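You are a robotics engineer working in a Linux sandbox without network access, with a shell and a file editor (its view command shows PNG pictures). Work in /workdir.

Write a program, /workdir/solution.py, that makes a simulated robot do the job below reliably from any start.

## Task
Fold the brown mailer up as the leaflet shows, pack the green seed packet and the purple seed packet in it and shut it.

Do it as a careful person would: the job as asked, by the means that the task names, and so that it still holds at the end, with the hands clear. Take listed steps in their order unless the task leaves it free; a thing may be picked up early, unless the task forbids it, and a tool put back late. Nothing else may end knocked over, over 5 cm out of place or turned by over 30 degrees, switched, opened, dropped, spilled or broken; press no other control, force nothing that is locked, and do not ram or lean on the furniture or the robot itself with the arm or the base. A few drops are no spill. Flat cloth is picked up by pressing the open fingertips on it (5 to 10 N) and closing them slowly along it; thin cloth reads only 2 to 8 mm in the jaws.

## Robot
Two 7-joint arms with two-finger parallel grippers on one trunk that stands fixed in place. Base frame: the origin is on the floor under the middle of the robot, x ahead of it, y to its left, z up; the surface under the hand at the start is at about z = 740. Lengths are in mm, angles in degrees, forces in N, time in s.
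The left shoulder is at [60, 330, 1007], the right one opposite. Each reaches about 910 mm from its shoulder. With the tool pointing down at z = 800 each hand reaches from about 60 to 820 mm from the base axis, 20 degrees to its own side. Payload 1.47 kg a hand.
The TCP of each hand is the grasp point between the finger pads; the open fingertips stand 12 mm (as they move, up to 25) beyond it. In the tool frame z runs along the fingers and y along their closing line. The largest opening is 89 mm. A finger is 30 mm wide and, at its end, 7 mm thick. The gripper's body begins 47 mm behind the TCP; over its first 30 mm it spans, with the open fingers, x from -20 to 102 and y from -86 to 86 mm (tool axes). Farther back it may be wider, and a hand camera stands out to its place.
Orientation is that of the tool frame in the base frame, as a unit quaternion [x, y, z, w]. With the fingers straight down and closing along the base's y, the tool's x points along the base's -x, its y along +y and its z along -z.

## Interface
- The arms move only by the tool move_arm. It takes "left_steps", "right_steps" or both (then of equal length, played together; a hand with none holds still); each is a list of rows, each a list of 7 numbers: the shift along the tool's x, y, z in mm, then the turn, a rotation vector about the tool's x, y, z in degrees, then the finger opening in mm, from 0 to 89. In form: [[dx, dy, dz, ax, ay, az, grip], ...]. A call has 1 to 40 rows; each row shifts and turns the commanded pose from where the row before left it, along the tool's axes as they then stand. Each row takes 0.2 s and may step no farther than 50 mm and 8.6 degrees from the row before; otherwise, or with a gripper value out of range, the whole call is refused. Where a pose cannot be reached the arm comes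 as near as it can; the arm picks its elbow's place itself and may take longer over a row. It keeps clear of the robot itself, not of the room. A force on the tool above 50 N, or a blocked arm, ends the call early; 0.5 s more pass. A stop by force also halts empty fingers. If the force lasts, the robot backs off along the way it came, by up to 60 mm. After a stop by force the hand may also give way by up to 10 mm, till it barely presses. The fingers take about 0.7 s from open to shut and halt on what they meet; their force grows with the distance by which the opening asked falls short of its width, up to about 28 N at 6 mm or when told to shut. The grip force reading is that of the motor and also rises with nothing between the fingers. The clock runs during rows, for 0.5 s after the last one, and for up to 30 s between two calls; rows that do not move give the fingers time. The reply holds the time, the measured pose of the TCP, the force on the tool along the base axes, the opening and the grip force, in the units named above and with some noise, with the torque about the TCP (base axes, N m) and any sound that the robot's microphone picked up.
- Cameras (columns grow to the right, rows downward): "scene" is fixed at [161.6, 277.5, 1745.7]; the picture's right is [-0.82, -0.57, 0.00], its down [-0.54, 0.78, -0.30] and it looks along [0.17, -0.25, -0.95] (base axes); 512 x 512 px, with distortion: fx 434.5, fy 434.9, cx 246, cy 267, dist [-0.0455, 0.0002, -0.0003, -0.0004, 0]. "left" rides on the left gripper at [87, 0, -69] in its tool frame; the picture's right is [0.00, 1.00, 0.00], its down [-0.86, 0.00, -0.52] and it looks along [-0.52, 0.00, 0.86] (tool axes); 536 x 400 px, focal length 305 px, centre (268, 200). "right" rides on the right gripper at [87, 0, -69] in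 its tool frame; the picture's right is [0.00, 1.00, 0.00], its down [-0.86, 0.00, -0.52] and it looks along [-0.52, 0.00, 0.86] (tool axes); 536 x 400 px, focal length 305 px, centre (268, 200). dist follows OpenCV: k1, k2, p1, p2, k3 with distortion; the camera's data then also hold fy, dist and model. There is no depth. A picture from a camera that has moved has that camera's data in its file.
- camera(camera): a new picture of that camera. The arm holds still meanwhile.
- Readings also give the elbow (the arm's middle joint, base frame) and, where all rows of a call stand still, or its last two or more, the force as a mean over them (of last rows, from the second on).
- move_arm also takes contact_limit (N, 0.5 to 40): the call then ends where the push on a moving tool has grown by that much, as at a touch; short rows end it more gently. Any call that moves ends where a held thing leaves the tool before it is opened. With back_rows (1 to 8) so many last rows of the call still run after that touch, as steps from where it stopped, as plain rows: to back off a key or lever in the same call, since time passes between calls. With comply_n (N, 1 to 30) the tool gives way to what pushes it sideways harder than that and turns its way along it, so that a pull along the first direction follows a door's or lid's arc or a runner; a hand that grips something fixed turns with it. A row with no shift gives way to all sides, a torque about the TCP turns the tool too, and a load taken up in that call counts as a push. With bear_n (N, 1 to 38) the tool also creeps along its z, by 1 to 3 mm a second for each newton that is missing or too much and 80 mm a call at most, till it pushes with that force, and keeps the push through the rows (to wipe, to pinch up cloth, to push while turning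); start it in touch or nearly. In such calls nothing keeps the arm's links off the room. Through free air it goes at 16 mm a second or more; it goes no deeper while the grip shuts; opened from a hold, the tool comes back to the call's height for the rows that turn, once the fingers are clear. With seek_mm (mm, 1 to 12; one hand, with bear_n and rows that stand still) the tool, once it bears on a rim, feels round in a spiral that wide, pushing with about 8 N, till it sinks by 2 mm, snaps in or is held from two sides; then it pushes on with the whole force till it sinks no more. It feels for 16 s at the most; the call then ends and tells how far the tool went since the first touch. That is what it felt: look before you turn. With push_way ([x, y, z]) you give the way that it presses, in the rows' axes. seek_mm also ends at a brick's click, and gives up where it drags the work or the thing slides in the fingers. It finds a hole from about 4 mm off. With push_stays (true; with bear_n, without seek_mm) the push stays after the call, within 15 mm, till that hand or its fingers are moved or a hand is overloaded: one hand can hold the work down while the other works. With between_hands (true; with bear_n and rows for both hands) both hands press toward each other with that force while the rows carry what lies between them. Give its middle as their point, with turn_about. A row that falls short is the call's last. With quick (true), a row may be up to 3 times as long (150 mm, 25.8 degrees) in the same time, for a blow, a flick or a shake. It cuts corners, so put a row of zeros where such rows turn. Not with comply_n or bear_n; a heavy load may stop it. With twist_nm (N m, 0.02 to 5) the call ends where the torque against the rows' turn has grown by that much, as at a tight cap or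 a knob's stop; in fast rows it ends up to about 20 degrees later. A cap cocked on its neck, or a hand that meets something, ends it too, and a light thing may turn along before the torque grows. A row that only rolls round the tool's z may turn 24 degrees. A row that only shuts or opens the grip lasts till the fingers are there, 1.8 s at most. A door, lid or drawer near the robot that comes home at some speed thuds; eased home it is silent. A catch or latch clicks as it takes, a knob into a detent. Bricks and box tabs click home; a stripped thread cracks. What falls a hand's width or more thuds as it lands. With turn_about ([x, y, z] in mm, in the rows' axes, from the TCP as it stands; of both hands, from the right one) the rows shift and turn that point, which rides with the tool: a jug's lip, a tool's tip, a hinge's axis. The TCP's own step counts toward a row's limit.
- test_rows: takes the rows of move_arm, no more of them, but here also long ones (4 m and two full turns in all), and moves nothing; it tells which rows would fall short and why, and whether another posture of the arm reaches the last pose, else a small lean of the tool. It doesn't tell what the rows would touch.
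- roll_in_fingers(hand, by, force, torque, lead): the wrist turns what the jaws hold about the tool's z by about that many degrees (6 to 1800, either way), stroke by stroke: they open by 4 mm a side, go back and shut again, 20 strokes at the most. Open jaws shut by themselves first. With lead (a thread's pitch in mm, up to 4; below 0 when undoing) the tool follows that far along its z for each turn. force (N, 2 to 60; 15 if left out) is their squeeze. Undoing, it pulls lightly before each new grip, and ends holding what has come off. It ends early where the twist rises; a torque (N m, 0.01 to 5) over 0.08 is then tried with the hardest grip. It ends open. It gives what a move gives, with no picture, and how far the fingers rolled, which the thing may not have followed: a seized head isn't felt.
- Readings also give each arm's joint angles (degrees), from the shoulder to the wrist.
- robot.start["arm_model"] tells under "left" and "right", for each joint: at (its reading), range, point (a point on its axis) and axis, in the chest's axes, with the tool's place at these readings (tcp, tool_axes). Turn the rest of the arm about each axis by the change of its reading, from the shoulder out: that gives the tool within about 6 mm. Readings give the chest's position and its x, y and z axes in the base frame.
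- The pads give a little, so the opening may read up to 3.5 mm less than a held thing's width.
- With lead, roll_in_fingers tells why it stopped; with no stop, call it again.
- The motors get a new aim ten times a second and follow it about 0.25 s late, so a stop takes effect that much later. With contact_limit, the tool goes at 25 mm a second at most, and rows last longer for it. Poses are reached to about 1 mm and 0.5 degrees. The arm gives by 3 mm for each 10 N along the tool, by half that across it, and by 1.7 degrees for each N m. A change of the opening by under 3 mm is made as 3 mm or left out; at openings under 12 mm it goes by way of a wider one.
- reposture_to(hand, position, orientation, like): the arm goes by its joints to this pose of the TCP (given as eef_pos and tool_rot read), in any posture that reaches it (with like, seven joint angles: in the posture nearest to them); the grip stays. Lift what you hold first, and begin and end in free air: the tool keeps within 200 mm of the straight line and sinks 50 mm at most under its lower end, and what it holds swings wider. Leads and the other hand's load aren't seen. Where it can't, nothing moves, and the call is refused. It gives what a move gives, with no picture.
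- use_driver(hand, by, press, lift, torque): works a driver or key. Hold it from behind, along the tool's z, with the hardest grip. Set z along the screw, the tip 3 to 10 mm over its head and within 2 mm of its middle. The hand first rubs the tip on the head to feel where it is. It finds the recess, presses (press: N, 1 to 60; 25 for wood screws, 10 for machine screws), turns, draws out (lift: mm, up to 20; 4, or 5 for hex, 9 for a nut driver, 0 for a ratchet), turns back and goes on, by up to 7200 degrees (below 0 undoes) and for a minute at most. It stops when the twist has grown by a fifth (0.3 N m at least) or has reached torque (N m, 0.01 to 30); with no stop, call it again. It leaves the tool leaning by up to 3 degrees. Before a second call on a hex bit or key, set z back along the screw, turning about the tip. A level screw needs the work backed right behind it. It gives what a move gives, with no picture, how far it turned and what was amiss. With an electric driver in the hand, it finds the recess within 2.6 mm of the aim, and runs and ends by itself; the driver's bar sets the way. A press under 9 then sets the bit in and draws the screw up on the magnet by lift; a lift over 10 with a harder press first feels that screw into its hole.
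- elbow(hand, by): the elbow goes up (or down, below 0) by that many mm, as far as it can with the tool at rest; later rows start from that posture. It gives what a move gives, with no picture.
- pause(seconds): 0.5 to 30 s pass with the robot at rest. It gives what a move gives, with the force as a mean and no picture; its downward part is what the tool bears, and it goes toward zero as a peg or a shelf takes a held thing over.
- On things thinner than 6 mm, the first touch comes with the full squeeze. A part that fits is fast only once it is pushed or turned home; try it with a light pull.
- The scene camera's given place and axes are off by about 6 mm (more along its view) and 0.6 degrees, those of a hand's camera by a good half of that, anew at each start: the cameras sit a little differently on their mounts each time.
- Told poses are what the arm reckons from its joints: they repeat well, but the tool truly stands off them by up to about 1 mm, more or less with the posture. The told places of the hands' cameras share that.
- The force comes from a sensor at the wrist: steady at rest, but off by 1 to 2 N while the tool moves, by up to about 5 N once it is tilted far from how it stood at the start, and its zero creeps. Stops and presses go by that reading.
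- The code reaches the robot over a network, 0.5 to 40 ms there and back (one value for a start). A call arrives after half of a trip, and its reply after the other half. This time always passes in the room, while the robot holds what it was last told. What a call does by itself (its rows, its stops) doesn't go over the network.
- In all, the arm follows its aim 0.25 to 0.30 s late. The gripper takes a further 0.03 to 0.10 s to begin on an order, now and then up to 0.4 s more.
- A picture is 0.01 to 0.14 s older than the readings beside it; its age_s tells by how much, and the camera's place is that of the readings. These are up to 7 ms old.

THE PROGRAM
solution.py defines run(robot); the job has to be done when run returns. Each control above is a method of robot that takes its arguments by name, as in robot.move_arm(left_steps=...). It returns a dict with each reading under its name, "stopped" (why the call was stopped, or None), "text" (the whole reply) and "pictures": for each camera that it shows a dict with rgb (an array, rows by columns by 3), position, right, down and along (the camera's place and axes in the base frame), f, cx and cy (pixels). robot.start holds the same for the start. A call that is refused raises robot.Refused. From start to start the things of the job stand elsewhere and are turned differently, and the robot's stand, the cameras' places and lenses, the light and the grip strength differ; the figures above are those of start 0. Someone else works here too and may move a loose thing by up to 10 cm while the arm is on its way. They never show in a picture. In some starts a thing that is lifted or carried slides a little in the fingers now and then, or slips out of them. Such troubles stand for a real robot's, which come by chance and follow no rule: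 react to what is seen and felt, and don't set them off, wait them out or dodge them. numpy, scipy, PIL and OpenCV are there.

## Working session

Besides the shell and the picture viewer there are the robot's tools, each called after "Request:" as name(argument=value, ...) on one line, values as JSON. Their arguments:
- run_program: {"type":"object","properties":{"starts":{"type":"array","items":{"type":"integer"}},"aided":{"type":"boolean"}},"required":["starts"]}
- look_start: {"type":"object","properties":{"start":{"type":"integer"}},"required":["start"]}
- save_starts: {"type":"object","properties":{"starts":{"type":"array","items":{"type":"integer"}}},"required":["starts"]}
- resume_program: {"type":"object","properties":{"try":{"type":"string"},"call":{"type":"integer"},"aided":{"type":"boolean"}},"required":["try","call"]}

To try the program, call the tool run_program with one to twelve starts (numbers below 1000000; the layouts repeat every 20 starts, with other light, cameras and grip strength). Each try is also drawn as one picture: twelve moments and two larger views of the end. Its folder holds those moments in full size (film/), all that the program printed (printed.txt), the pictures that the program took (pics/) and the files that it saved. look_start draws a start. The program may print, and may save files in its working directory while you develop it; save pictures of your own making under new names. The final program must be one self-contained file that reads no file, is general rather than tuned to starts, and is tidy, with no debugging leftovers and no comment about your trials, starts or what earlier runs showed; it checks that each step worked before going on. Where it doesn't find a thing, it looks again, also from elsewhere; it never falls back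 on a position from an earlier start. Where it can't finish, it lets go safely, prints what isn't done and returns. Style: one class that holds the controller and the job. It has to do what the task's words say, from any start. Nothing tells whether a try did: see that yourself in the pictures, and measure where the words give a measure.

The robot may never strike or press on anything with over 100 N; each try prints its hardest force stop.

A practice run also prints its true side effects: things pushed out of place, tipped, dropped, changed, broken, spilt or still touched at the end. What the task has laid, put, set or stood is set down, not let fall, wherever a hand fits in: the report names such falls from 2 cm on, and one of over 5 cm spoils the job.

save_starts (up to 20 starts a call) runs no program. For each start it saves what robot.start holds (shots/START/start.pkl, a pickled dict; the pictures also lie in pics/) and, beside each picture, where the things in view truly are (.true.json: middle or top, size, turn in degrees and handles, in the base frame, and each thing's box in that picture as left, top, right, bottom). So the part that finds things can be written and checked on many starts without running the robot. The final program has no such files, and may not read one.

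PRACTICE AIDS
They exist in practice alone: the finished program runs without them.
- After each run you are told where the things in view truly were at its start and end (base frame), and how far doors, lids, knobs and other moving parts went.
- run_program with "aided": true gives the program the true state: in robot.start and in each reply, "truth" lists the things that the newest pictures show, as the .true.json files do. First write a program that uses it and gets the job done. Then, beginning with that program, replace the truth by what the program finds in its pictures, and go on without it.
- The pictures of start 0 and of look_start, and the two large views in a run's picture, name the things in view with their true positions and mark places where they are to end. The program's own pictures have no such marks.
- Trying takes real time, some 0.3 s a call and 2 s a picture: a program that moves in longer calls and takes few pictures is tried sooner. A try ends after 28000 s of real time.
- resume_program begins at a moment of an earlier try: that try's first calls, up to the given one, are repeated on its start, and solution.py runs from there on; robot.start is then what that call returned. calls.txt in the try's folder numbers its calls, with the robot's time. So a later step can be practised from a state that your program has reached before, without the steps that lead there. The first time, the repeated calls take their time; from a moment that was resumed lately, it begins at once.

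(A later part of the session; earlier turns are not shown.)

```bash
cd /workdir; sed -n 1,330p src/e_job.py
```

```text
    # ---------------------------------------------------------------- holding the mailer

    def hover(self, hand, pose):
        """Takes a hand to a mailer-frame pose, and makes sure there that the mailer hasn't moved."""
        confirmed = False
        for _ in range(4):
            place = self.place
            self.travel(hand, self.world(pose))
            if self.duty[OTHER[hand]] or confirmed:
                return
            if not self.glance(hand):
                self.look(hand)
                confirmed = np.abs(self.place - place).max() < 5
            elif np.abs(self.place - place).max() < 5:
                self.place = place
                return
        raise RuntimeError('the mailer does not keep its place')

    def hold(self, hand, pose, push):
        """Presses the mailer down on the table."""
        self.hover(hand, moved(pose, 55 * Z))
        self.go(hand, [moved(pose, 15 * Z)], step=20)
        self.tare(hand)
        self.duty[hand] = 'press'
        self.go(hand, [moved(pose, -8 * Z)], step=4, limit=3)
        self.bear(hand, push)
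        return lowest_tip(self.local(self.measured(hand)))[2] - lowest_tip(pose)[2]

    def wall_grip(self, hand):
        return wall_pinch(SIGN[hand], bool(self.packed), self.angles[f'{hand} wing'] > 45)

    def pinch(self, hand):
        """Takes the front wall between the fingers; the other hand then lets go of it."""
        if self.duty[hand] == 'pinch':
            return
        pose = opened(self.wall_grip(hand), 40)
        entry = moved(pose, -30 * cosd(self.angles['front wall']) * X)
        self.hover(hand, moved(entry, -62 * pose[1][:, 2]))
        self.duty[hand] = 'pinch'
        self.ease(hand, [entry], limit=8)
        self.go(hand, [opened(pose, 14)])
        self.tare(hand)
        if not 1.2 < self.set_grip(hand, 0) < 6:
            raise RuntimeError('the fingers missed the front wall')
        self.angles['front wall'] = 90.0
        if self.duty[OTHER[hand]] == 'pinch':
            self.let_go(OTHER[hand])
        self.bear(hand, 8, level=False)

    def let_go(self, hand):
        if self.duty[hand] == 'pinch':
            self.nudge(hand, 2 * Z)
            self.set_grip(hand, 30)
            self.nudge(hand, -67 * self.wall_grip(hand)[1][:, 2], step=20)
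        elif self.duty[hand]:
            self.bear(hand, 5)
            self.nudge(hand, 45 * Z, step=12)
        self.duty[hand] = None

    def bring(self, place):
        """Slides the mailer to a place: by its front wall, or pressed under both hands while flat."""
        hands = self.carriers(place)
        if len(hands) == 1:
            self.pinch(hands[0])
            self.withdraw(OTHER[hands[0]])
            self.nudge(hands[0], 3 * Z)
        else:
            for hand in hands:
                self.hold(hand, slide_hold(SIGN[hand]), 8)
        places = self.place + np.linspace(0, 1, 7)[1:, None] * (place - self.place)
        self.move({hand: [self.world(self.local(self.aim[hand]), p) for p in places] for hand in hands},
                  step=12, sweep=4)
        self.place = place
        for hand in hands:
            if self.duty[hand] == 'press':
                self.let_go(hand)
            elif self.reading[hand + '_width'] < 1.2:
                raise RuntimeError('the front wall slipped out of the fingers')
            else:
                self.bear(hand, 8, level=False)
        self.look(self.idle_hand())

    def drive_home(self, hand, poses, most, seconds):
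        """Drives a fold on until it resists, and holds it there so that the crease sets."""
        for pose in poses:
            self.go(hand, [pose], step=8)
            if np.linalg.norm(self.force(hand)) > most:
                break
        self.call('pause', seconds=min(seconds, 30))

    def check(self, name, least):
        if self.angles[name] < least:
            raise RuntimeError(f'the {name} stands at {self.angles[name]:.0f} degrees only')

    # ---------------------------------------------------------------------------- folding

    def fold_front(self, attempt):
        """A pad bites the front wall's edge and lifts it; the finger then folds it well over."""
        ears = [side + ' front ear' for side in SIGN]
        if attempt:
            self.look('right', ('front wall', 0, 100))
            if self.angles['front wall'] < 50:
                self.angles.update(dict.fromkeys(ears, 0.0))
        hand = self.station('front', SIGN)
        s, holder = SIGN[hand], OTHER[hand]
        height = self.hold(holder, BASE_HOLD, 25) + 0.9
        if abs(height) > 1.5 and not attempt:
            self.table += height
            self.calibrate()
        self.travel(hand, self.world(moved(front_bite(s), (-6, 0, 70))))
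        self.glance(hand)
        start = 15 if self.is_flat() else self.angles['front wall'] - 15
        if self.is_flat() and not any(self.lift_edge(hand, bite) for bite in (11, 13, 15)):
            raise RuntimeError('the front wall does not come up')
        self.go(hand, [moved(front_push(s, start), (-14, 0, 30)), moved(front_push(s, start), -8 * X)], step=15)
        self.tare(hand)
        self.go(hand, [front_push(s, a) for a in np.arange(start, 141, 5)], step=8)
        self.drive_home(hand, [front_push(s, a) for a in (145, 149, 153, 157)], 15, 15 + 5 * attempt)
        self.angles.update(dict.fromkeys(ears, -14.0), **{'front wall': 85.0})
        self.go(hand, [front_push(s, a) for a in range(145, 60, -10)], step=12)
        self.nudge(hand, FRONT_RETREAT)
        self.look(hand, ('front wall', 0, 100))
        self.check('front wall', 72)
        self.let_go(holder)

    def lift_edge(self, hand, bite):
        """True if the edge has stayed on the pad all the way up."""
        pose = moved(front_bite(SIGN[hand]), -6 * X)
        self.go(hand, [moved(pose, 25 * Z), moved(pose, 5 * Z)], step=15)
        self.tare(hand)
        self.nudge(hand, -6 * Z, step=3)
        self.bear(hand, 2.5, level=False)
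        self.nudge(hand, 6 * X, step=3)
        for _ in range(10):
            push, _, weight = self.force(hand) * (-1, 1, 1)
            missing = bite - (push - 0.5 * max(0, weight))
            if missing < 0.7:
                break
            self.nudge(hand, (min(2, 0.6 * missing), 0, np.clip(0.2 * (weight - 2), -0.5, 0.5)))
        pose = self.local(self.aim[hand])
        self.go(hand, [edge_raised(pose, a) for a in (12, 24, 36, 48)], step=20)
        lifted = self.force(hand)[0] < -1.2
        self.nudge(hand, (-38, 0, 0), step=10)
        return lifted

    def fold_back(self, attempt):
        """The crease is broken by swinging the base up; then the wall is pushed well over."""
        self.look('right' if attempt else self.idle_hand(), ('back wall', 0, 100), ('front wall', 40, 100))
        hand = self.station('back', SIGN)
        s, holder = SIGN[hand], OTHER[hand]
        self.pinch(hand)
        self.look(holder)
        if self.angles['back wall'] < 25:
            self.hold(holder, back_hold(-s), 18)
            grasp = moved(self.local(self.aim[hand]), 2 * Z)
            self.go(hand, [base_raised(grasp, a) for a in range(0, 101, 10)], step=15, rest=10)
            self.go(hand, [base_raised(grasp, a) for a in range(90, 29, -10)], step=15)
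            self.let_go(holder)
            self.go(hand, [base_raised(grasp, a) for a in (20, 10, 0)], step=10)
            self.angles['back wall'] = 40.0
            self.look(holder, ('back wall', 0, 70))
            self.check('back wall', 25)
        self.hold(holder, side_hold(-s), 25)
        self.let_go(hand)
        self.look(hand)
        start = min(self.angles['back wall'] - 8, 65)
        entry = back_entry(s, start)
        self.travel(hand, self.world(entry[0]))
        self.go(hand, entry[1:])
        self.tare(hand)
        self.go(hand, [back_push(s, a) for a in np.arange(start, 141, 5)], step=15)
        self.drive_home(hand, [back_push(s, a) for a in (145, 149, 153, 157)], 13, 15 + 5 * attempt)
        self.go(hand, back_retreat(s), step=12)
        self.angles.update({'back wall': 85.0, 'left back ear': -7.0, 'right back ear': -7.0})
        self.look(hand, ('back wall', 20, 100))
        self.check('back wall', 80)
        self.pinch(hand)
        self.let_go(holder)

    def idle_hand(self):
        return min(SIGN, key=lambda hand: (self.duty[hand] is not None, -SIGN[hand] * self.place[1]))

    def take_up(self, step, sides, *folds):
        """Readies a step on one of these sides: the mailer placed, and pinched by the other hand."""
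        hand = self.station(step, sides)
        self.pinch(OTHER[hand])
        self.look(hand, *((f'{hand} {name}', low, high) for name, low, high in folds))
        return hand

    def sides_without(self, part):
        return [side for side in SIGN if f'{side} {part}' not in self.done]

    def fold_ears(self, attempt):
        """A fingertip sweeps each ear of one side almost flat against its wall."""
        if attempt:
            self.look(self.idle_hand())
        hand = self.take_up('ears', self.sides_without('ears'), ('front ear', -50, 120), ('back ear', -50, 120))
        self.turn_ears_in(hand)
        self.done.add(f'{hand} ears')

    def turn_ears_in(self, hand):
        s, ears = SIGN[hand], {f'{hand} back ear': 1, f'{hand} front ear': -1}
        for seconds in (6, 20, 30):
            short = [name for name in ears if self.angles[name] < 85]
            if not short:
                return
            for name in short:
                start = np.clip(self.angles[name] - 25, -60, 30)
                way = [ear_push(s, ears[name], a) for a in (*np.linspace(start, 90, 10), *range(95, 166, 10))]
                self.travel(hand, self.world(ear_entry(s, ears[name], start)))
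                self.go(hand, way[:1], step=15)
                self.go(hand, way[1:], step=10)
                self.call('pause', seconds=seconds)
                self.go(hand, way[-2:9:-1] + [moved(way[10], (0, 15 * s, 5)), moved(way[10], (0, 60 * s, 70))], step=15)
                self.angles[name] = 92.0
            self.look(hand, *((name, -50, 120) for name in ears))
        for name in ears:
            self.check(name, 80)

    def fold_side(self, attempt):
        """Stands one side wall up, rolls its inner wall down over the ears and seats the tab."""
        sides = self.sides_without('side')
        folds = [('wall', 0, 94), ('inner wall', 0, 100)] * 2 if attempt else []
        if attempt:
            self.look(self.idle_hand(), *((f'{side} {name}', *span) for side in sides for name, *span in folds))
        begun = [side for side in sides if self.angles[f'{side} wall'] > 30]
        hand = self.take_up('side', begun or sides, *folds)
        s, wall = SIGN[hand], f'{hand} wall'
        if self.angles[wall] < 30:
            self.look(hand, (f'{hand} front ear', 40, 120), (f'{hand} back ear', 40, 120))
            self.turn_ears_in(hand)
        if self.angles[wall] < LATCHED and len(sides) == 2:
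            self.right_back_wall(hand)
        if self.angles[wall] < 30:
            self.stand_side_up(hand)
        if self.angles[wall] < LATCHED:
            self.clicked = False
            self.roll_side_in(hand, 10 + 5 * attempt)
        else:
            astride = opened(side_clamp(s)[0], 30)
            self.travel(hand, self.world(moved(astride, 66 * Z)))
            self.tare(hand)
            self.ease(hand, [astride])
        self.drag_tab_down(hand)
        self.seat_tab(hand)
        if not self.clicked and attempt < 3:
            raise RuntimeError(f'the {hand} tab has not clicked home')
        self.done.add(f'{hand} side')
        held = ['front wall', 'back wall'] + [name for name in NAMES if hand in name and 'wing' not in name]
        self.angles.update(dict.fromkeys(held, 90.0))
        self.locked.update(held)

    def right_back_wall(self, hand):
        """While the back wall leans back, its ears stand in the way of the rims."""
        way = back_righting(SIGN[hand])
        self.travel(hand, self.world(way[0]))
        self.go(hand, way[1:], step=15, rest=25)
        self.go(hand, way[-2::-1], step=20)
        self.angles['back wall'] = 85.0

    def stand_side_up(self, hand):
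        """The holding hand tips the mailer, so that the other can get under its side."""
        s, holder, wall = SIGN[hand], OTHER[hand], f'{hand} wall'
        sweep, grasp = side_sweep(s), self.local(self.aim[holder])
        self.travel(hand, self.world(moved(sweep[0], 60 * Z)))
        self.move({hand: [self.world(sweep[0])], holder: [self.world(tipped(grasp, s))]}, step=15, sweep=3)
        self.go(hand, sweep[1:2], step=10)
        self.move({hand: [self.world(sweep[2])], holder: [self.world(grasp)]}, sweep=3)
        self.bear(holder, 12, level=False)
        self.go(hand, sweep[3:5], step=10)
        self.ease(hand, sweep[5:], limit=15, rest=15)
        self.go(hand, sweep[-2:5:-1] + [side_pose(s, 130, 100, 45, 0), side_pose(s, 170, 130, 45, 0)], step=15)
        self.angles.update({wall: 50.0, f'{hand} rim': 35.0, f'{hand} inner wall': 5.0})
        self.look(hand, (wall, 0, 90), (f'{hand} inner wall', 0, 70))
        self.check(wall, 30)

    def roll_side_in(self, hand, seconds):
        """The rim's crease is set first: it then presses the tab into its slot as that comes over it."""
        s = SIGN[hand]
        catch = side_catch(s)
        self.travel(hand, self.world(moved(catch[0], (0, 10 * s, 55))))
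        self.go(hand, catch[:1], step=15)
        self.tare(hand)
        self.ease(hand, catch[1:], limit=15)
        self.drive_home(hand, rim_crease(s), 10, seconds)
        self.angles.update({f'{hand} wall': 52.0, f'{hand} rim': 56.0, f'{hand} inner wall': 30.0})
        for _ in range(3):
            for pose in side_roll(s):
                self.go(hand, [pose], limit=20, sweep=4)
                if np.linalg.norm(self.force(hand)) > 12 or self.reading[hand + '_width'] > pose[2] + 8:
                    break
            else:
                return
            self.set_grip(hand, min(89, self.reading[hand + '_width'] + 10))
        raise RuntimeError(f'the {hand} side jams')

    def drag_tab_down(self, hand):
        """Clamped against the ears, the inner wall has its tab over the slot; the pads drag it in."""
        wall = f'{hand} wall'
        if self.set_grip(hand, 0) > 20:
            raise RuntimeError(f'the {hand} inner wall does not lie against the ears')
        self.go(hand, side_clamp(SIGN[hand]), sweep=2, rest=1)
        top = self.measured(hand)[0][2]
        for _ in range(12):
            push = self.force(hand)
            if top - self.measured(hand)[0][2] > 3 or np.linalg.norm(push) > 40:
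                break
            self.nudge(hand, 0.1 * push * (1, 1, 0) - np.clip(0.25 * (42 - push[2]), 1, 3) * Z)
        self.move({hand: [opened(self.measured(hand), 0)]})
        self.set_grip(hand, 25)
        self.nudge(hand, 66 * Z, step=20)
        self.angles.update({f'{hand} {part}': 90.0 for part in ('wall', 'rim', 'inner wall', 'front ear', 'back ear')})
        self.look(hand, (wall, 30, 94))
        if self.angles[wall] < LATCHED:
            self.angles.update({f'{hand} rim': 56.0, f'{hand} inner wall': 60.0})
            raise RuntimeError(f'the {hand} side springs open again')
        self.angles[wall] = 90.0

    def seat_tab(self, hand):
        """Presses on the rim, so that the tab goes all the way home."""
        self.travel(hand, *map(self.world, over_rim(SIGN[hand])))
        self.nudge(hand, -27 * Z, step=8)
        self.tare(hand)
        self.bear(hand, 22, level=False)
        if not self.clicked:
            self.bear(hand, 34, level=False)
        self.nudge(hand, 40 * Z, step=15)
        self.angles['back wall'] = 90.0
        self.look(hand, (f'{hand} wall', 30, 94))
```

```bash
cd /workdir; sed -n 331,650p src/e_job.py
```

```text
        self.check(f'{hand} wall', LATCHED)

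    # ---------------------------------------------------------------------------- packing

    def seek_packet(self, colour):
        """Looks over the table, from several places, for a packet that isn't where it was."""
        self.packets.pop(colour, None)
        for hand, y, x in (('right', -150, 440), ('left', 250, 440), ('right', -300, 520), ('right', 30, 360)):
            if not self.duty[hand]:
                self.note_packets(self.overview({hand: y}, x))
            if colour in self.packets:
                return
        raise RuntimeError(f'the {colour} packet is not in sight')

    def grips_for(self, colour, hands):
        """(hand, pose) of the grips on a packet that the arms can make, the roomiest first."""
        x, y, yaw = self.packets[colour]
        grips = []
        for hand, way in ((hand, yaw + half) for hand in hands for half in (0, 180)):
            pose = packet_grip(x, y, way, self.floor_at(x, y), 76)
            spare = self.spare(hand, [pose, moved(pose, 70 * Z)]).min()
            skin = box_points(hand_boxes(pose))
            room = min((skin[:, 2] - self.table - map_value(self.heights, skin)).min(), 0)
            room += min(box_distances(hand_boxes(pose), mailer_points(self.shape())).min() - 10, 0) * 10
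            if spare > 5:
                far = np.linalg.norm(pose[0] - self.arms[hand]['point'][0])
                grips.append((room + min(spare, 30) - far / 10, hand, pose))
        return [grip[1:] for grip in sorted(grips, key=lambda grip: -grip[0])]

    def pick(self, colour, hands):
        """Lifts a packet a little with one of these hands, and returns that hand."""
        for height in (70, 110, 55, 150):
            if colour not in self.packets:
                self.seek_packet(colour)
            grips = self.grips_for(colour, hands)
            if not grips:
                raise RuntimeError(f'the {colour} packet is out of reach')
            hand, pose = grips[0]
            self.travel(hand, *(moved(pose, (height + more) * Z) for more in (0, 40)))
            found = self.find_packet(self.snap(hand), colour)
            if not found:
                del self.packets[colour]
                continue
            x, y, yaw = self.packets[colour] = found[0][1]
            aimed = bearing(pose[1][:, 0])
            grip = packet_grip(x, y, aimed + wrap(2 * (yaw - aimed)) / 2, self.floor_at(x, y), 76)
            if np.linalg.norm(grip[0] - pose[0]) < 20:
                break
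        else:
            raise RuntimeError(f'the {colour} packet does not keep its place')
        self.move({hand: [moved(grip, 30 * Z)]}, step=20)
        if not self.move({hand: [grip]}, limit=6):
            raise RuntimeError(f'the fingers met something at the {colour} packet')
        self.load[hand] = colour
        if abs(self.set_grip(hand, 44) - PACKET[1]) > 5:
            raise RuntimeError(f'the fingers missed the {colour} packet')
        self.seated = self.seat_in_hand(hand)
        self.move({hand: [moved(self.aim[hand], 28 * Z)]}, step=10)
        return hand

    def seat_in_hand(self, hand):
        """How far toward the camera and downward from the fingertips the held packet appears."""
        view, (position, axes, _) = self.snap(hand), self.measured(hand)
        level = axes @ turn(Y, 15)
        middle = position + reach(PACKET[1]) * axes[:, 2] - 2 * level[:, 2]
        patches = self.blobs(view, self.load[hand])
        if not patches or self.reading[hand + '_width'] < PACKET[1] - 6:
            raise RuntimeError('the packet is no longer in the fingers')
        outline = max(patches, key=cv2.contourArea)

        def score(v):
            return self.packet_overlap(view, outline, middle + level @ vec(v[0], 0, v[1]), level @ turn(Y, v[2]))

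        return self.climb(score, np.zeros(3), (5, 4, 6))[0][:2]

    def set_down(self, hand, grip, sunk):
        """Lowers the held packet toward a base-frame grip and lets it go. False if it rests too high."""
        if self.move({hand: [moved(grip, (10 + max(0, sunk)) * Z)]}, limit=4):
            self.move({hand: [moved(grip, -5 * Z)]}, step=3, limit=4)
        if self.measured(hand)[0][2] > grip[0][2] + 15 + max(0, sunk):
            self.move({hand: [moved(self.aim[hand], 12 * Z)]})
            return False
        self.set_grip(hand, 62)
        self.load[hand] = None
        self.move({hand: [moved(self.aim[hand], 75 * Z)]}, step=20)
        return True

    def parking(self, hand, colour, room, place):
        """Poses over free spots for a packet, the best first; room maps the distance from what must stay clear."""
        taken = self.with_packets(self.heights) > 0
        room = np.minimum.reduce([room, distance_to(taken), distance_to(~self.support) + 10,
                                  distance_to(map_of(mailer_points(self.shape())))])
        shoulder = self.arms[hand]['point'][0][:2]
        spots = MAP_POINTS[::3, ::3][room[::3, ::3] > 60]
        spots = spots[np.linalg.norm(spots - shoulder, axis=1) < 620]
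        worth = np.minimum(np.linalg.norm(spots - place[:2], axis=1), 380) \
            - 0.3 * np.linalg.norm(spots - self.packets[colour][:2], axis=1)
        grips = [packet_grip(*spot, bearing(spot - shoulder) + aside, self.table + 6, 44)
                 for spot in spots[np.argsort(-worth)][:90:3] for aside in (0, 45, -45, 90, -90)]
        return [moved(grip, 22 * Z) for grip, gaps in zip(grips, grips and self.clearances(hand, grips))
                if (gaps > (0, -np.inf, UNREACHABLE, 0)).all()]

    def park(self, colour, room, place):
        """Moves a packet out of the way of the mailer, which is to go to a place."""
        hands = [hand for hand in SIGN if self.parking(hand, colour, room, place)]
        if not hands:
            self.shunned.append(place)
            raise RuntimeError(f'there is no free spot for the {colour} packet')
        if all(next(self.clearances(hand, [grip]))[0] < 8 for hand, grip in self.grips_for(colour, hands)):
            self.station('make way', ['left'], colour)
            return
        hand = self.pick(colour, hands)
        self.travel(hand, *self.parking(hand, colour, room, place)[:20])
        self.set_down(hand, moved(self.aim[hand], -28 * Z), 10)
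        self.packets[colour] = vec(*self.aim[hand][0][:2], bearing(self.aim[hand][1][:, 0]))
        self.note_packets([self.snap(hand)])

    def pack(self, attempt):
        """Lays the next packet in the middle of the box, the second on the first."""
        colour = next(c for c in COLOURS if c not in self.packed)
        if attempt:
            self.look(self.idle_hand())
        if colour not in self.packets:
            self.seek_packet(colour)
        hands = sorted({hand for hand, _ in self.grips_for(colour, SIGN)},
                       key=lambda h: -SIGN[h] * (self.packets[colour][1] - self.place[1]))
        inside = self.in_box(*self.packets[colour][:2])
        hand = hands[0] if inside and hands else self.station('pack', hands[:1] or ['right'], colour)
        for h in SIGN:
            self.let_go(h)
        self.look(OTHER[hand])
        self.pick(colour, [hand])
        self.glance(OTHER[hand])
        self.withdraw(OTHER[hand])
        if not inside:
            self.travel(hand, *(self.world(packet_grip(0, 165 * SIGN[hand], 180, z, 44)) for z in (28, 75)))
        self.lay_in(hand)
        self.packets.pop(colour)
        self.look(hand)
        self.set_grip(hand, 89)
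        self.note_packets([self.snap(hand)])
        if colour not in self.packets or np.abs(self.in_mailer(*self.packets[colour][:2]) / (12, 35)).max() > 1:
            raise RuntimeError(f'the {colour} packet does not lie in the middle of the box')
        self.packed.append(colour)

    def lay_in(self, hand):
        """Sets the held packet down in the box, clear of where the flap will come."""
        for _ in range(4):
            along, sunk = self.seat_in_hand(hand) - self.seated
            self.travel(hand, self.world(packet_grip(along - 12, 0, 180, 82 + max(0, sunk), 44)))
            place = self.place
            if self.glance(hand) and apart(self.place, place) > 15:
                continue
            along, sunk = self.seat_in_hand(hand) - self.seated
            grip = self.world(packet_grip(2 + along, 0, 180, self.floor_at(*self.place[:2]) - self.table, 44))
            self.move({hand: [moved(grip, (self.aim[hand][0][2] - grip[0][2]) * Z)]})
            if self.set_down(hand, grip, sunk):
                return
        raise RuntimeError('the packet does not go in')

    # --------------------------------------------------------------------------- shutting

    def turn_wing_in(self, hand):
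        s, name = SIGN[hand], f'{hand} wing'
        for seconds in (5, 20, 30):
            if self.angles[name] >= 89:
                return
            start = np.clip(self.angles[name] - 25, 0, 45)
            way = [wing_push(s, a, self.angles['lid']) for a in (*np.linspace(start, 90, 8), *range(95, 166, 10))]
            entry = moved(way[0], 14 * X)
            self.travel(hand, self.world(moved(entry, (0, 40 * s, 10))))
            self.go(hand, [entry] + way, step=10)
            self.call('pause', seconds=seconds)
            self.go(hand, way[-2:7:-1] + [moved(way[8], (0, 15 * s, 5)), moved(way[8], (0, 70 * s, 45))], step=15)
            self.angles[name] = 93.0
            self.look(hand, ('lid', -30, 30), (name, 0, 120))
        self.check(name, 86)

    def fold_wing(self, attempt):
        """Folds the first wing; its side is then free for a hand that holds the box by the rim."""
        if attempt:
            self.look(self.idle_hand())
        hand = self.take_up('wing', [OTHER[self.station('lid', SIGN)]], ('wing', 0, 120))
        self.turn_wing_in(hand)
        self.done.add(f'{hand} wing')

    def shut(self, attempt):
        """Folds the other wing, creases the flap, tucks it in and presses the lid home."""
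        hand = self.sides_without('wing')[0]
        s, holder = SIGN[hand], OTHER[hand]
        tucked = attempt and self.is_tucked(hand)
        if self.angles['lid'] < 10:
            self.station('lid', [hand])
        self.hold(holder, rim_hold(-s), 22)
        self.let_go(hand)
        self.look(hand)
        if tucked:
            self.travel(hand, self.world(moved(lid_press(s, 70, 80, 0), 25 * Z)))
        else:
            if self.angles['lid'] > 10:
                self.raise_lid(hand)
            self.turn_wing_in(hand)
            if self.angles['flap'] < 55:
                self.crease_flap(hand)
            self.tip_lid(hand)
            self.tuck(hand)
        self.press_lid(hand)
        self.let_go(holder)
        if not self.is_tucked(hand):
            raise RuntimeError('the lid springs open again')

    def is_tucked(self, hand):
        self.look(hand, *[('lid', -50, 94), ('flap', 0, 110)] * 2)
        return self.angles['lid'] > TUCKED and self.angles['flap'] > TUCKED

    def raise_lid(self, hand):
        """Pushes a half-shut lid back until it stays upright, so that all can be done again."""
        way = [lid_lift(lid, self.angles['flap']) for lid in np.linspace(self.angles['lid'], -50, 10)]
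        self.travel(hand, self.world(moved(way[0], (-15, 0, 60))))
        self.ease(hand, [moved(way[0], -15 * X)], limit=8)
        self.go(hand, way, step=15, rest=10)
        self.go(hand, way[-2:2:-1] + [moved(way[3], (-25, 0, 50))], step=15)
        self.angles['lid'] = 0.0
        self.look(hand, *[('lid', -50, 40), ('flap', 0, 100)] * 2, (f'{hand} wing', 45, 120))

    def crease_flap(self, hand):
        """Pinches the flap and lays the lid back under it."""
        s, lid = SIGN[hand], self.angles['lid']
        tilt = min(lid + self.angles['flap'], 20)
        pose = flap_pinch(s, lid, tilt, 56)
        self.travel(hand, self.world(moved(pose, -50 * pose[1][:, 2])))
        self.ease(hand, [pose], limit=8)
        if not 1.2 < self.set_grip(hand, 0) < 6:
            raise RuntimeError('the fingers missed the flap')
        self.go(hand, [flap_pinch(s, lid + k * (-90 - lid), tilt + k * (30 - tilt)) for k in np.linspace(0, 1, 11)],
                step=12, rest=15)
        self.go(hand, [flap_pinch(s, a, 28) for a in range(-80, -39, 10)], step=15)
        if self.reading[hand + '_width'] < 1.2:
            raise RuntimeError('the flap slipped out of the fingers')
        self.set_grip(hand, 30)
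        self.move({hand: [moved(self.aim[hand], -50 * self.aim[hand][1][:, 2])]})
        self.angles.update({'lid': -42.0, 'flap': 66.0})

    def tip_lid(self, hand):
        """Pushes the lid far enough forward that it stays leaning over the box."""
        start = max(self.angles['lid'] - 5, -47)
        entry = moved(lid_push(start), 14 * X)
        self.travel(hand, *(self.world(moved(entry, shift)) for shift in (70 * Z, 90 * SIGN[hand] * Y)))
        self.go(hand, [entry], step=20)
        self.go(hand, [lid_push(a) for a in np.linspace(start, 70, 10)], step=15, rest=5)
        self.go(hand, [lid_push(a) for a in range(60, 11, -12)] + [moved(lid_push(12), (10, 0, 50))], step=15)
        self.angles['lid'] = 29.0
        self.look(hand, ('lid', -30, 60), ('flap', 0, 100))
        self.check('lid', 18)
        self.check('flap', 40)

    def tuck(self, hand):
        """Guides the flap in behind the front wall while the lid comes down."""
        s, lid, flap = SIGN[hand], self.angles['lid'], self.angles['flap']
        entry = tuck_grip(s, lid, flap, np.interp(lid + flap, (90, 150), (-20, 10)), slack=16)
        self.travel(hand, self.world(moved(entry, 45 * Z)))
        self.ease(hand, [entry], limit=8)
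        self.ease(hand, tuck_way(s, lid), step=5, sweep=4)
        self.ease(hand, lid_way(s), step=5, sweep=4)

    def press_lid(self, hand):
        """The height at which the finger comes to rest tells whether the lid is flush."""
        home = lid_press(SIGN[hand], 93, 80, 0)
        for limit in (6, 9):
            self.go(hand, [home], step=3, limit=limit)
            gap = self.local(self.measured(hand))[0][2] - home[0][2]
            if gap < 6:
                break
        self.nudge(hand, 60 * Z, step=15)
        self.angles.update({'lid': 90.0, 'flap': 90.0})
        if gap >= 6:
            raise RuntimeError('the lid does not go home')

    # ---------------------------------------------------------------------------- the job

    def steps(self):
        return [('find the mailer', lambda attempt: self.survey()),
                ('fold the front wall up', self.fold_front),
                ('fold the back wall up', self.fold_back),
                ('turn the first two ears in', self.fold_ears),
                ('turn the other two ears in', self.fold_ears),
                ('fold the first side', self.fold_side),
                ('fold the second side', self.fold_side),
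                ('pack the green packet', self.pack),
                ('pack the purple packet', self.pack),
                ('fold the first wing', self.fold_wing),
                ('shut the lid', self.shut)]

    def perform(self, title, step):
        """Tries a step several times, each try from a fresh look. True once it has worked."""
        for attempt in range(5):
            try:
                step(attempt)
                self.shunned = []
                return True
            except (RuntimeError, self.robot.Refused) as trouble:
                print(f'{title}: {trouble}')
                self.back_off()
        return False

    def run(self):
        left = self.steps()
        while left and self.perform(*left[0]):
            left.pop(0)
        for hand in SIGN:
            self.withdraw(hand)
        print('Not done: ' + ', '.join(title for title, _ in left) if left else 'The mailer is packed and shut.')


def run(robot):
    Packer(robot).run()
```

```bash
cd /workdir; cat dev/tail.py; cat dev/mk2.py; cat dev/sub.py; cat dev/handb.py; cat dev/p1.py
```

```text
# ======================================================================= development harness
import base64, builtins, pickle, time, traceback, zlib
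NOTES = []


def print(*a):
    text = ' '.join(map(str, a)); NOTES.append(text)
    if not text.startswith(('  [', '==', '  calib', '  packets', '    ')) or 'FAILS' in text or 'park' in text or 'thud' in text or ('stopped=' in text and 'held thing' not in text and 'stopped=None' not in text):
        builtins.print(text[:500])

np.set_printoptions(precision=1, suppress=True, linewidth=200)
TRUE_NAME = {'lid wing': 'wing', 'wall top': 'rim', 'outer wall': 'wall', 'tuck flap': 'flap', 'tuck': 'flap'}
SHORT = lambda n: ''.join(w[0] for w in n.split()).upper().replace('LW', 'LWi' if 'wing' in n else 'LW').replace('RW', 'RWi' if 'wing' in n else 'RW')


def digest(truth):
    things = truth['things'] if isinstance(truth, dict) else (truth or [])
    out = dict(angles={}, packets=[], place=None)
    for t in things:
        n = t['name']
        if n == 'brown mailer':
            out['place'] = vec(*t['centre'][:2], wrap(t['yaw'] + 90)); out['tilt'] = t['tilt']
        elif n == 'seed packet':
            out['packets'].append((*t['centre'], t['yaw'] + 90, t['tilt']))
        elif n.startswith('brown mailer') and 'now' in t:
            n = n[13:]
            for a, b in TRUE_NAME.items():
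                n = n.replace(a, b)
            out['angles'][n] = t['now']
    return out


def true_box(t):
    half, axes = vec(*t['size']) / 2, turn(Z, t['yaw'])
    if 'leaflet' in t['name']:
        return vec(*t['centre']), vec(half[0], np.hypot(half[1], half[2]), 3), axes @ turn(X, np.degrees(np.arctan2(half[2], half[1])))
    return vec(*t['centre']), half, axes @ turn(X, 90) if t['tilt'] > 60 else axes


class Proxy:
    def __init__(s, robot, n):
        s.r, s.n, s.start, s.Refused, s.truth, s.t, s.log, s.last = robot, n, robot.start, robot.Refused, None, 0, [], robot.start

    def __getattr__(s, name):
        def call(**k):
            if TESTROWS and name == 'move_arm' and max(map(len, (v for v in k.values() if isinstance(v, list)))) > 8:
                s.n += 1
                t = s.r.test_rows(**{a: b for a, b in k.items() if a.endswith('steps')})
                'every row' in t['text'] or builtins.print(s.n, t['text'][:300])
            s.n += 1
            try:
                r = getattr(s.r, name)(**k)
            except s.Refused as e:
                s.n -= 1; print(f'[{s.n}] REFUSED {name} {str(e)[:200]}', vec(*k.get('like', [])), vec(*s.last[k['hand'] + '_joint angles']) if 'like' in k else ''); raise
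            s.last = r if 'left_eef_pos' in r else getattr(s, 'last')
            s.t = r.get('time_s', s.t)
            if name == 'test_rows':
                if 'every row' not in r['text']:
                    print(f"  [{s.n}] test_rows {r['text'][:130]}")
            elif name == 'camera':
                s.truth = r.get('truth')
            else:
                import inspect
                where = '<'.join(f.function for f in inspect.stack(0)[1:8] if f.function not in ('call', 'move', 'go', 'nudge', 'perform', 'run', 'job'))
                s.log.append(f"{s.n} {s.t:.0f}s {where} " + ' | '.join(
                    f"{h[0]} {vec(*r[h + '_eef_pos'])} w{r[h + '_width']:.1f} F{vec(*r[h + '_wrist_force'])}" for h in SIGN) + f" {r.get('stopped') or ''} {'CLICK' * ('click' in r['text'])}")
                if r.get('stopped') and 'contact_limit' not in k or 'heard' in r['text'] or 'out of reach' in r['text']:
                    t = r['text']
                    print(f"  [{s.n}] {where}: stopped={r.get('stopped')}", t[t.find('heard'):][:40].split('\n')[0] if 'heard' in t else '', [l for l in t.split('\n') if 'out of reach' in l] or '', *([vec(*r[h + '_joint angles']) for h in SIGN] if 'out of reach' in t else []))
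            return r
        return call


class Dev(Packer):
    KEYS = ('arms', 'aim', 'zero', 'duty', 'load', 'white', 'mount', 'table', 'blocked', 'support', 'heights', 'place', 'angles', 'packets', 'packed', 'done', 'seated', 'locked')

    def read_arm(self, hand):
        return None if STATE else super().read_arm(hand)

    def snap(self, hand):
        view = super().snap(hand)
        view['n'] = self.robot.n
        self.seen.append(dict(n=self.robot.n, hand=hand, hands=view['hands'], truth=digest(self.robot.truth), poses={h: self.measured(h) for h in SIGN},
                              **pickle.loads(pickle.dumps({k: getattr(self, k) for k in ('place', 'angles', 'mount', 'white', 'table', 'packets', 'packed', 'load')}))))
        return view

    def call(self, control, **k):
        if control == 'move_arm' and self.things:
            import inspect
            where = '<'.join(f.function for f in inspect.stack(0)[1:10] if f.function not in ('call', 'move', 'go', 'nudge', 'ease', 'perform', 'run', 'job'))
            names = list(self.things); B = [np.array(p) for p in zip(*(true_box(t) for t in self.things.values()))]
            for hand in SIGN:
                poses = [self.aim[hand]]
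                for r in k.get(hand + '_steps', []):
                    p = poses[-1]; poses.append((p[0] + p[1] @ r[:3], p[1] @ Rotation.from_rotvec(r[3:6], degrees=True).as_matrix(), r[6]))
                if len(poses) > 1:
                    links = self.links(hand, self.solve(hand, np.array([p[0] for p in poses]), np.array([p[1] for p in poses]))[0])
                    pts = np.array([box_points(hand_boxes(p)) for p in poses])
                    for i, name in enumerate(names):
                        b = [part[i:i + 1] for part in B]
                        dh, dl = box_distances(b, pts), box_distances(b, links) - LINK_RADII
                        for d, what in ((dh.min(), f'hand box {np.unravel_index(dh.argmin(), dh.shape)[1] // len(SKIN)}'), (dl.min(), f'link {np.unravel_index(dl.argmin(), dl.shape)[1]}')):
                            if d < 8:
                                print(f'  [{self.robot.n + 1}] NEAR {name[0]} {d:.0f} {hand} {what} {where}')
        r = super().call(control, **k)
        for t in (r.get('truth') or {}).get('things', []) if isinstance(r.get('truth'), dict) else (r.get('truth') or []):
            if 'brown' not in t['name'] and 'packet' not in t['name'] and 'centre' in t and 'size' in t:
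                key = next((q for q in self.things if q[0] == t['name'] and np.linalg.norm(vec(*self.things[q]['centre']) - t['centre']) < (16 if t['name'] in ('short slat', 'bearing keeper') else 70)), (t['name'], *t['centre']))
                if key in self.things and np.linalg.norm(vec(*self.things[key]['centre']) - t['centre']) > 1.5:
                    print(f"[{self.robot.n}] MOVED {t['name']} {self.things[key]['centre']} -> {t['centre']}")
                self.things[key] = t
        return r

    def fit(self, *a, **k):
        self.q = super().fit(*a, **k)
        return self.q

    def compare(self, text):
        t = digest(self.robot.truth)
        text += f' q={self.q:.2f} at {self.place}'
        if t['place'] is not None:
            text += f" err {self.place - t['place']}" + (f" tilt {t['tilt']}" if t['tilt'] else '')
        text += ' ' + ' '.join(f"{SHORT(n)}={self.angles[n]:.0f}/{a:.0f}" for n, a in t['angles'].items() if abs(self.angles[n] - a) > (7 if n.endswith(('rim', 'inner wall')) else 3.5) or n in self.asked)
        if not t['angles']:
            text += ' '.join(f"{SHORT(n)}={self.angles[n]:.0f}" for n in self.asked)
        print(text)

    def glance(self, hand, *folds):
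        ok = super().glance(hand, *folds)
        self.asked = [f[0] for f in folds]
        self.seen[-1]['folds'] = folds
        self.compare(f"  [{self.robot.n}] {hand[0]} {'sees' if ok else 'FAILS'}")
        return ok

    def move(self, paths, *a, **k):
        r = super().move(paths, *a, **k)
        import inspect
        stack = [f.function for f in inspect.stack(0)[1:9]]
        if PEEK and set(stack) & set(PEEK) and not {'travel', 'withdraw', 'look', 'pinch', 'bring'} & set(stack):
            hand = next(iter(paths))
            self.robot.camera(camera=hand); t = digest(self.robot.truth); self.seen.append(dict(n=self.robot.n, hand=hand, truth=t, hands=[hand_boxes(self.measured(h)) for h in SIGN],
                **pickle.loads(pickle.dumps({k: getattr(self, k) for k in ('place', 'angles', 'mount', 'white', 'table', 'packets', 'packed', 'load')}))))
            now = {SHORT(n): round(a) for n, a in t['angles'].items()}
            if t['place'] is not None:
                now['at'] = (*np.round(t['place']).astype(int).tolist(), t['tilt'])
            new = {k: v for k, v in now.items() if self.peeked.get(k) != v}; self.peeked.update(now)
            p = self.local(self.measured(hand))
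            print(f"    {self.robot.n} {hand[0]} tip{p[0] + p[1][:, 2] * reach(p[2])} w{p[2]:.1f} F{self.force(hand)}", *(f'{k}={v}' for k, v in sorted(new.items())))
        return r

    def calibrate(self):
        try:
            super().calibrate()
        finally:
            self.asked = []
            self.compare(f"  calibrated table {self.table:.1f} {self.mount['left']} {self.mount['right']}")

    def bring(self, place):
        print(f'  [{self.robot.n}] bring {self.place} -> {place} by {self.carriers(place)}')
        super().bring(place)

    def park(self, colour, *a):
        print(f'  [{self.robot.n}] park {colour} from {self.packets[colour]}')
        super().park(colour, *a)
        print(f'  [{self.robot.n}] parked at {self.packets[colour]}', digest(self.robot.truth)['packets'])

    def seat_in_hand(self, hand):
        r = super().seat_in_hand(hand)
        print(f'  [{self.robot.n}] in hand {vec(*r)}', digest(self.robot.truth)['packets'])
        return r

    def back_off(self):
        print('    ', ' < '.join(f'{f.name}:{f.lineno}' for f in traceback.extract_tb(__import__('sys').exc_info()[2])[:0:-1] if f.name != 'call'), f'[{self.robot.n}]')
        self.fails += 1
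        if self.fails > MAX_FAILS:
            raise KeyboardInterrupt
        super().back_off()

    def job(self):
        self.seen, self.fails, self.asked, self.q, first = [], 0, [], 0, 0
        self.peeked, self.things = {}, {}
        if STATE:
            state = pickle.loads(zlib.decompress(base64.b64decode(STATE)))
            first, self.robot.n = state.pop('step'), state.pop('n')
            self.__dict__.update(state)
        try:
            for i, (title, step) in list(enumerate(self.steps()))[first:LAST + 1]:
                print(f'== {i} {title} call {self.robot.n} t={self.robot.t:.0f} cpu={time.process_time():.0f}')
                if not self.perform(title, step):
                    print('GAVE UP'); break
                if self.robot.log[-1].split()[0] != str(self.robot.n):
                    self.reading = self.robot.pause(seconds=0.5)
                pickle.dump({**{k: getattr(self, k) for k in self.KEYS}, 'step': i + 1, 'n': self.robot.n}, open(f'state{i + 1}.pkl', 'wb'))
                if i == 0:
                    print('  packets', self.packets, 'white', self.white)
            else:
                if LAST >= len(self.steps()) - 1:
                    for hand in SIGN:
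                        self.withdraw(hand)
                    print(f'ALL DONE t={self.robot.t:.0f} cpu={time.process_time():.0f}')
        except KeyboardInterrupt:
            print('too many failures')
        except Exception:
            print(traceback.format_exc())
        open('notes.txt', 'w').write('\n'.join(NOTES) + '\n')
        pickle.dump(self.seen, open('seen.pkl', 'wb'))
        open('log.txt', 'w').write('\n'.join(self.robot.log) + '\n')


def run(robot):
    Dev(Proxy(robot, 0)).job()
"""mk2.py [last=N] [fails=N] [from=RUN:STEP] | final : builds solution.py"""
import sys, glob, zlib, base64, pickle
o = dict(a.split('=') for a in sys.argv[1:] if '=' in a)
src = ''.join(open(f'/workdir/src/{n}.py').read() for n in ('a_geometry', 'b_poses', 'c_motion', 'd_vision', 'd2_finding', 'e_job'))
if 'final' not in sys.argv:
    state = None
    if 'from' in o:
        run, step = o['from'].split(':'); raw = open(glob.glob(f'/workdir/runs/{run}*/state{step}.pkl')[0], 'rb').read()
        state = base64.b64encode(zlib.compress(raw)).decode(); print('resume', glob.glob(f'/workdir/runs/{run}*/state{step}.pkl')[0], 'call', pickle.loads(raw)['n'])
    src += f"\nLAST = {o.get('last', 99)}\nMAX_FAILS = {o.get('fails', 0)}\nPEEK = {o['peek'].split(',') if 'peek' in o else None}\nTESTROWS = {o.get('testrows', 0)}\nSTATE = {state!r}\n" + open('/workdir/dev/tail.py').read()
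    if 'patch' in o:
        src += open(f"/workdir/dev/{o['patch']}.py").read()
open('/workdir/solution.py', 'w').write(src); compile(src, 's', 'exec')
def sub(p, *pairs):
    p='/workdir/'+p; s=open(p).read()
    for a,b in pairs:
        assert a in s, (p,a)
        s=s.replace(a,b)
    open(p,'w').write(s)
"""handb.py RUN...: in-hand estimates against truth"""
import sys,re; RUNS=[a for a in sys.argv[1:] if '=' not in a]; __name__='x'
exec(open('/workdir/dev/vis.py').read())
def cases(runs):
    for run in runs:
        R=records(run); d=glob.glob(f'/workdir/runs/{run}*')[0]
        for n in map(int,re.findall(r'\[(\d+)\] in hand',open(d+'/notes.txt').read())):
            r=R[n]; h=r['hand']; p,ax,w=r['poses'][h]; level=ax@turn(Y,15); mid=p+reach(52)*ax[:,2]-2*level[:,2]
            P=[vec(*q[:3]) for q in r['truth']['packets']]
            if not P: continue
            k=min(range(len(P)),key=lambda i:np.linalg.norm(P[i]-mid))
            yield run,n,r,(P[k]-mid)@level,r['truth']['packets'][k][4]
if RUNS:
    ims=[]; E=[]; last=None
    for run,n,r,t,tilt in cases(RUNS):
        v=load(r); h=r['hand']; C.snap=lambda h:v; C.measured=lambda hh:r['poses'][hh]; C.reading={h+'_width':r['poses'][h][2]}
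        e=C.seat_in_hand(h); err=e-t[[0,2]]; key=(run,r['load'][h]); 
        if key!=last: print(); print(run[4:],r['load'][h][0],end=' '); first=err
        else: E.append(err-first)
        last=key; print(f't{t[0]:.0f},{t[2]:.0f},{tilt} e{err[0]:.0f},{err[1]:.0f}',end=' | ')
        if np.abs(err-first).max()>5 or first is err and np.abs(err).max()>6:
            im=np.ascontiguousarray(v['rgb'][...,::-1]); [cv2.polylines(im,[np.int32(b)],True,(0,255,255)) for b in C.blobs(v,r['load'][h])]; ims.append(im[130:400,88:448])
    E=np.array(E); print('\nrms',np.sqrt((E**2).mean(0)),'max',np.abs(E).max(0))
    ims=(ims+[np.zeros((270,360,3),np.uint8)]*9)[:9]; cv2.imwrite('/tmp/m.png',np.vstack([np.hstack(ims[i:i+3]) for i in (0,3,6)]))

def tell(c, hand, tag, cam=True):
    p = c.local(c.measured(hand)); a = c.local(c.aim[hand])
    text = f"    {c.robot.n} {tag} tcp{p[0]} aim{a[0]} w{p[2]:.1f}/{a[2]:.1f} G{c.reading[hand + '_finger_force']} F{c.force(hand)} T{turn(Z, -c.place[2]) @ vec(*c.reading[hand + '_wrist_torque']) * 100}"
    if cam:
        angles = {}
        for camera in (hand, OTHER[hand])[:cam]:
            c.robot.camera(camera=camera); t = digest(c.robot.truth); angles.update(t['angles'])
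        text += ' ' + ' '.join(f'{SHORT(n)}={v}' for n, v in sorted(angles.items()) if OTHER[hand] not in n and 'lid' not in n and 'flap' not in n)
    print(text)

def roll(c, hand, seconds):
    s = SIGN[hand]
    catch = side_catch(s)
    c.travel(hand, c.world(moved(catch[0], (0, 10 * s, 55))))
    c.go(hand, catch[:1], step=15)
    c.tare(hand)
    tell(c, hand, 'before', 1)
    c.ease(hand, catch[1:], limit=15)
    tell(c, hand, 'caught', 0)
    for pose in rim_crease(s):
        c.go(hand, [pose], step=8)
        tell(c, hand, 'crease', 0)
    c.call('pause', seconds=10)
    for pose in side_roll(s):
        c.go(hand, [pose], limit=20, sweep=4)
        hard = np.linalg.norm(c.force(hand))
        tell(c, hand, 'roll', 2 if hard > 12 else 0)
        if hard > 12:
            print('    ' + c.reading['text']); raise RuntimeError('jam')
Dev.roll_side_in = roll
```

```bash
cd /workdir; cp -r src /tmp/src_ctx; ls runs | tail -30; cat runs/078_start213/notes.txt | head -150
```

```text
070_start102
070_start111
070_start113
070_start114
071_start116
071_start118
072_start116
073_start116
074_start116
075_start116
076_start200
076_start201
076_start205
076_start209
076_start217
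076_start219
077_start202
077_start203
077_start204
077_start206
077_start207
077_start208
077_start210
078_start211
078_start212
078_start213
078_start214
078_start215
078_start216
078_start218
== 0 find the mailer call 0 t=0 cpu=0
  calibrated table 740.0 [ 1.8  2.4 -2.6  0.1 -0.3 -0.1] [-6.   0.6 -1.6 -0.3  0.4 -0. ] q=0.97 at [366.1  72.5  10.4] err [0.1 0.5 0.4] 
  packets {'green': array([ 299.3, -213.8,   15.1]), 'purple': array([ 560.9, -177.5,   25. ])} white {'left': array([1.1, 1.1, 1.1]), 'right': array([1., 1., 1.])}
== 1 fold the front wall up call 39 t=56 cpu=3
  [39] bring [366.1  72.5  10.4] -> [355.  85.  10.] by ['left', 'right']
  [43] l sees q=0.90 at [364.8  74.   10.7] err [-1.2  2.   0.7] 
  [65] l sees q=0.97 at [358.9  82.5  10.1] err [-0.1  1.5  0.1] 
  [69] l sees q=0.89 at [357.3  82.3  10.1] err [-1.7  1.3  0.1] 
  [79] r sees q=0.91 at [358.7  81.1   9.9] err [-0.3  0.1 -0.1] 
  [106] r sees q=0.96 at [365.9  81.5  10.9] err [ 0.9 -0.5 -0.1] FW=87/87
== 2 fold the back wall up call 111 t=164 cpu=4
  [117] l sees q=0.96 at [363.   82.5  10.9] err [ 0.   0.5 -0.1] FW=87/87 BW=0/0
  [121] l sees q=0.87 at [361.4  80.8  11.1] err [-1.6 -1.2  0.1] 
  [136] r sees q=0.94 at [364.9  79.8  10.9] err [ 0.9 -0.2 -0.1] 
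  [156] r sees q=0.84 at [365.   82.7  10.6] err [ 1.  -0.3 -0.4] tilt 1 BW=37/31 L=-7/-1
  [172] l sees q=0.92 at [364.2  84.2  11. ] err [ 0.2  1.2 -0. ] L=-5/-1
  [185] l sees q=0.89 at [363.8  83.4  11. ] err [-0.2  0.4 -0. ] BW=89/87
  [201] let_go<fold_back: stopped=stopped in row 3 (right hand): the held thing left the tool; the commanded pose is now the measured one  
== 3 turn the first two ears in call 203 t=304 cpu=7
  [203] bring [363.8  83.4  11. ] -> [385.  70.   0.] by ['left']
  [214] r sees q=0.90 at [386.6  69.9  -0. ] err [ 0.6 -0.1 -0. ] 
  [218] r sees q=0.91 at [386.8  69.7  -0.1] err [ 0.8 -0.3 -0.1] RFE=-13/-13
  [234] r sees q=0.97 at [387.6  70.2  -0.3] err [ 0.6  0.2 -0.3] RFE=93/94 RBE=95/94
== 4 turn the other two ears in call 235 t=371 cpu=9
  [235] bring [387.6  70.2  -0.3] -> [415.  70.   0.] by ['left']
  [249] r sees q=0.98 at [414.7  68.8  -0.1] err [ 0.7 -0.2 -0.1] 
  [268] l sees q=0.84 at [417.5  70.1  -0.3] err [-0.5  1.1 -0.3] LFE=-12/-12
  [284] l sees q=0.96 at [417.5  69.6  -0.4] err [-0.5  0.6 -0.4] LFE=92/94 LBE=92/92
== 5 fold the first side call 285 t=458 cpu=11
  [285] bring [417.5  69.6  -0.4] -> [475.  85. -20.] by ['right']
  [294] l sees q=0.95 at [473.4  85.1 -19.8] err [-0.6  0.1  0.2] 
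  [310] r sees q=0.97 at [475.5  83.8 -20. ] err [ 0.5 -0.2  0. ] 
  [314] r sees q=0.96 at [475.7  83.7 -20. ] err [ 0.7 -0.3 -0. ] RFE=96/94 RBE=96/94
  [331] r sees q=0.84 at [476.2  85.3 -19.7] err [0.2 0.3 0.3] 
  [360] drag_tab_down<fold_side: stopped=None heard: click 
  [371] r sees q=0.84 at [476.7  84.7 -19.7] err [0.7 0.7 0.3] 
  [384] r sees q=0.85 at [476.2  84.5 -19.6] err [ 0.2 -0.5  0.4] 
== 6 fold the second side call 385 t=623 cpu=19
  [385] bring [476.2  84.5 -19.6] -> [550. -20.  30.] by ['left']
  [397] r sees q=0.70 at [549.3 -21.6  29.6] err [ 0.3  0.4 -0.4] 
  [413] l sees q=0.95 at [551.4 -21.1  29.3] err [-0.6  0.9  0.3] 
  [417] l sees q=0.94 at [551.4 -20.9  29.3] err [-0.6  1.1  0.3] tilt 1 LFE=94/94 LBE=92/92
  [430] l sees q=0.84 at [553.2 -20.2  29.2] err [-0.8  0.8  0.2] 
  [462] drag_tab_down<fold_side: stopped=None heard: click 
  [475] l sees q=0.89 at [553.3 -21.   29.7] err [-0.7 -0.  -0.3] 
  [488] l sees q=0.88 at [552.8 -21.2  29.7] err [-1.2 -0.2 -0.3] 
== 7 pack the green packet call 489 t=788 cpu=25
  [489] bring [552.8 -21.2  29.7] -> [550.  70.  10.] by ['right']
  [501] l sees q=0.86 at [549.9  69.2  10.2] err [-0.1  0.2  0.2] 
  [510] l sees q=0.87 at [549.7  69.2  10.4] err [-0.3  0.2  0.4] 
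  [519] in hand [-2.   1.7] [(301.0, -214.0, 749.0, 16.0, 0), (564.0, -177.0, 749.0, 25.0, 0)]
  [522] l sees q=0.85 at [549.6  69.1  10.5] err [-0.4  0.1  0.5] 
  [528] in hand [-1.6  2.2] [(579.0, -92.0, 776.0, 191.0, 0), (564.0, -177.0, 749.0, 25.0, 0)]
  [532] r sees q=0.60 at [550.9  67.5   9.7] err [ 0.9 -1.5 -0.3] L=5/1
  [534] in hand [-1.1  1. ] [(538.0, 67.0, 832.0, 191.0, 0), (564.0, -177.0, 749.0, 25.0, 0)]
  [545] r sees q=0.75 at [550.9  69.5   9.2] err [ 0.9  0.5 -0.8] 
== 8 pack the purple packet call 549 t=878 cpu=27
  [555] l sees q=0.85 at [550.1  69.3  10.4] err [0.1 0.3 0.4] 
  [564] in hand [-2.4  5.5] [(553.0, 69.0, 752.0, 190.0, 0), (564.0, -176.0, 749.0, 25.0, 0)]
  [567] l sees q=0.87 at [550.   69.3  10.4] err [0.  0.3 0.4] 
  [574] in hand [0.2 9.4] [(553.0, 69.0, 752.0, 190.0, 0), (579.0, -93.0, 777.0, 10.0, 0)]
  [578] r sees q=0.63 at [551.1  68.5   9.7] err [ 1.1 -0.5 -0.3] 
  [580] in hand [-2.3  4. ] [(553.0, 69.0, 752.0, 190.0, 0), (538.0, 67.0, 835.0, 10.0, 1)]
  [590] r sees q=0.79 at [551.3  70.4   9.1] err [ 1.3  0.4 -0.9] 
== 9 fold the first wing call 594 t=952 cpu=28
  [594] bring [551.3  70.4   9.1] -> [505.  25.   0.] by ['left']
  [598] l sees q=0.66 at [548.7  68.3   9.8] err [-1.3 -1.7 -0.2] 
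  [615] r sees q=0.86 at [505.7  24.7  -0.3] err [ 0.7  0.7 -0.3] 
  [619] r sees q=0.85 at [506.1  24.5  -0.3] err [ 1.1  0.5 -0.3] 
  [628] r sees q=0.85 at [506.5  24.4  -0.3] err [ 0.5  0.4 -0.3] L=-2/-1
== 10 shut the lid call 629 t=1014 cpu=32
  [646] l sees q=0.85 at [505.4  23.6   0.5] err [-0.6 -0.4  0.5] 
  [655] l sees q=0.90 at [506.9  23.7   0.7] err [-0.1 -0.3  0.7] L=-1/-1 LWi=97/95
  [672] l sees q=0.82 at [506.   24.5   0.7] err [-2.   0.5 -0.3] L=29/27 F=61/65
  [685] let_go<shut: stopped=stopped in row 3 (right hand): the held thing left the tool; the commanded pose is now the measured one  
  [692] l sees q=0.80 at [505.8  24.3   0.9] err [-1.2  0.3 -0.1] L=87/91 F=85/88
ALL DONE t=1140 cpu=36
```

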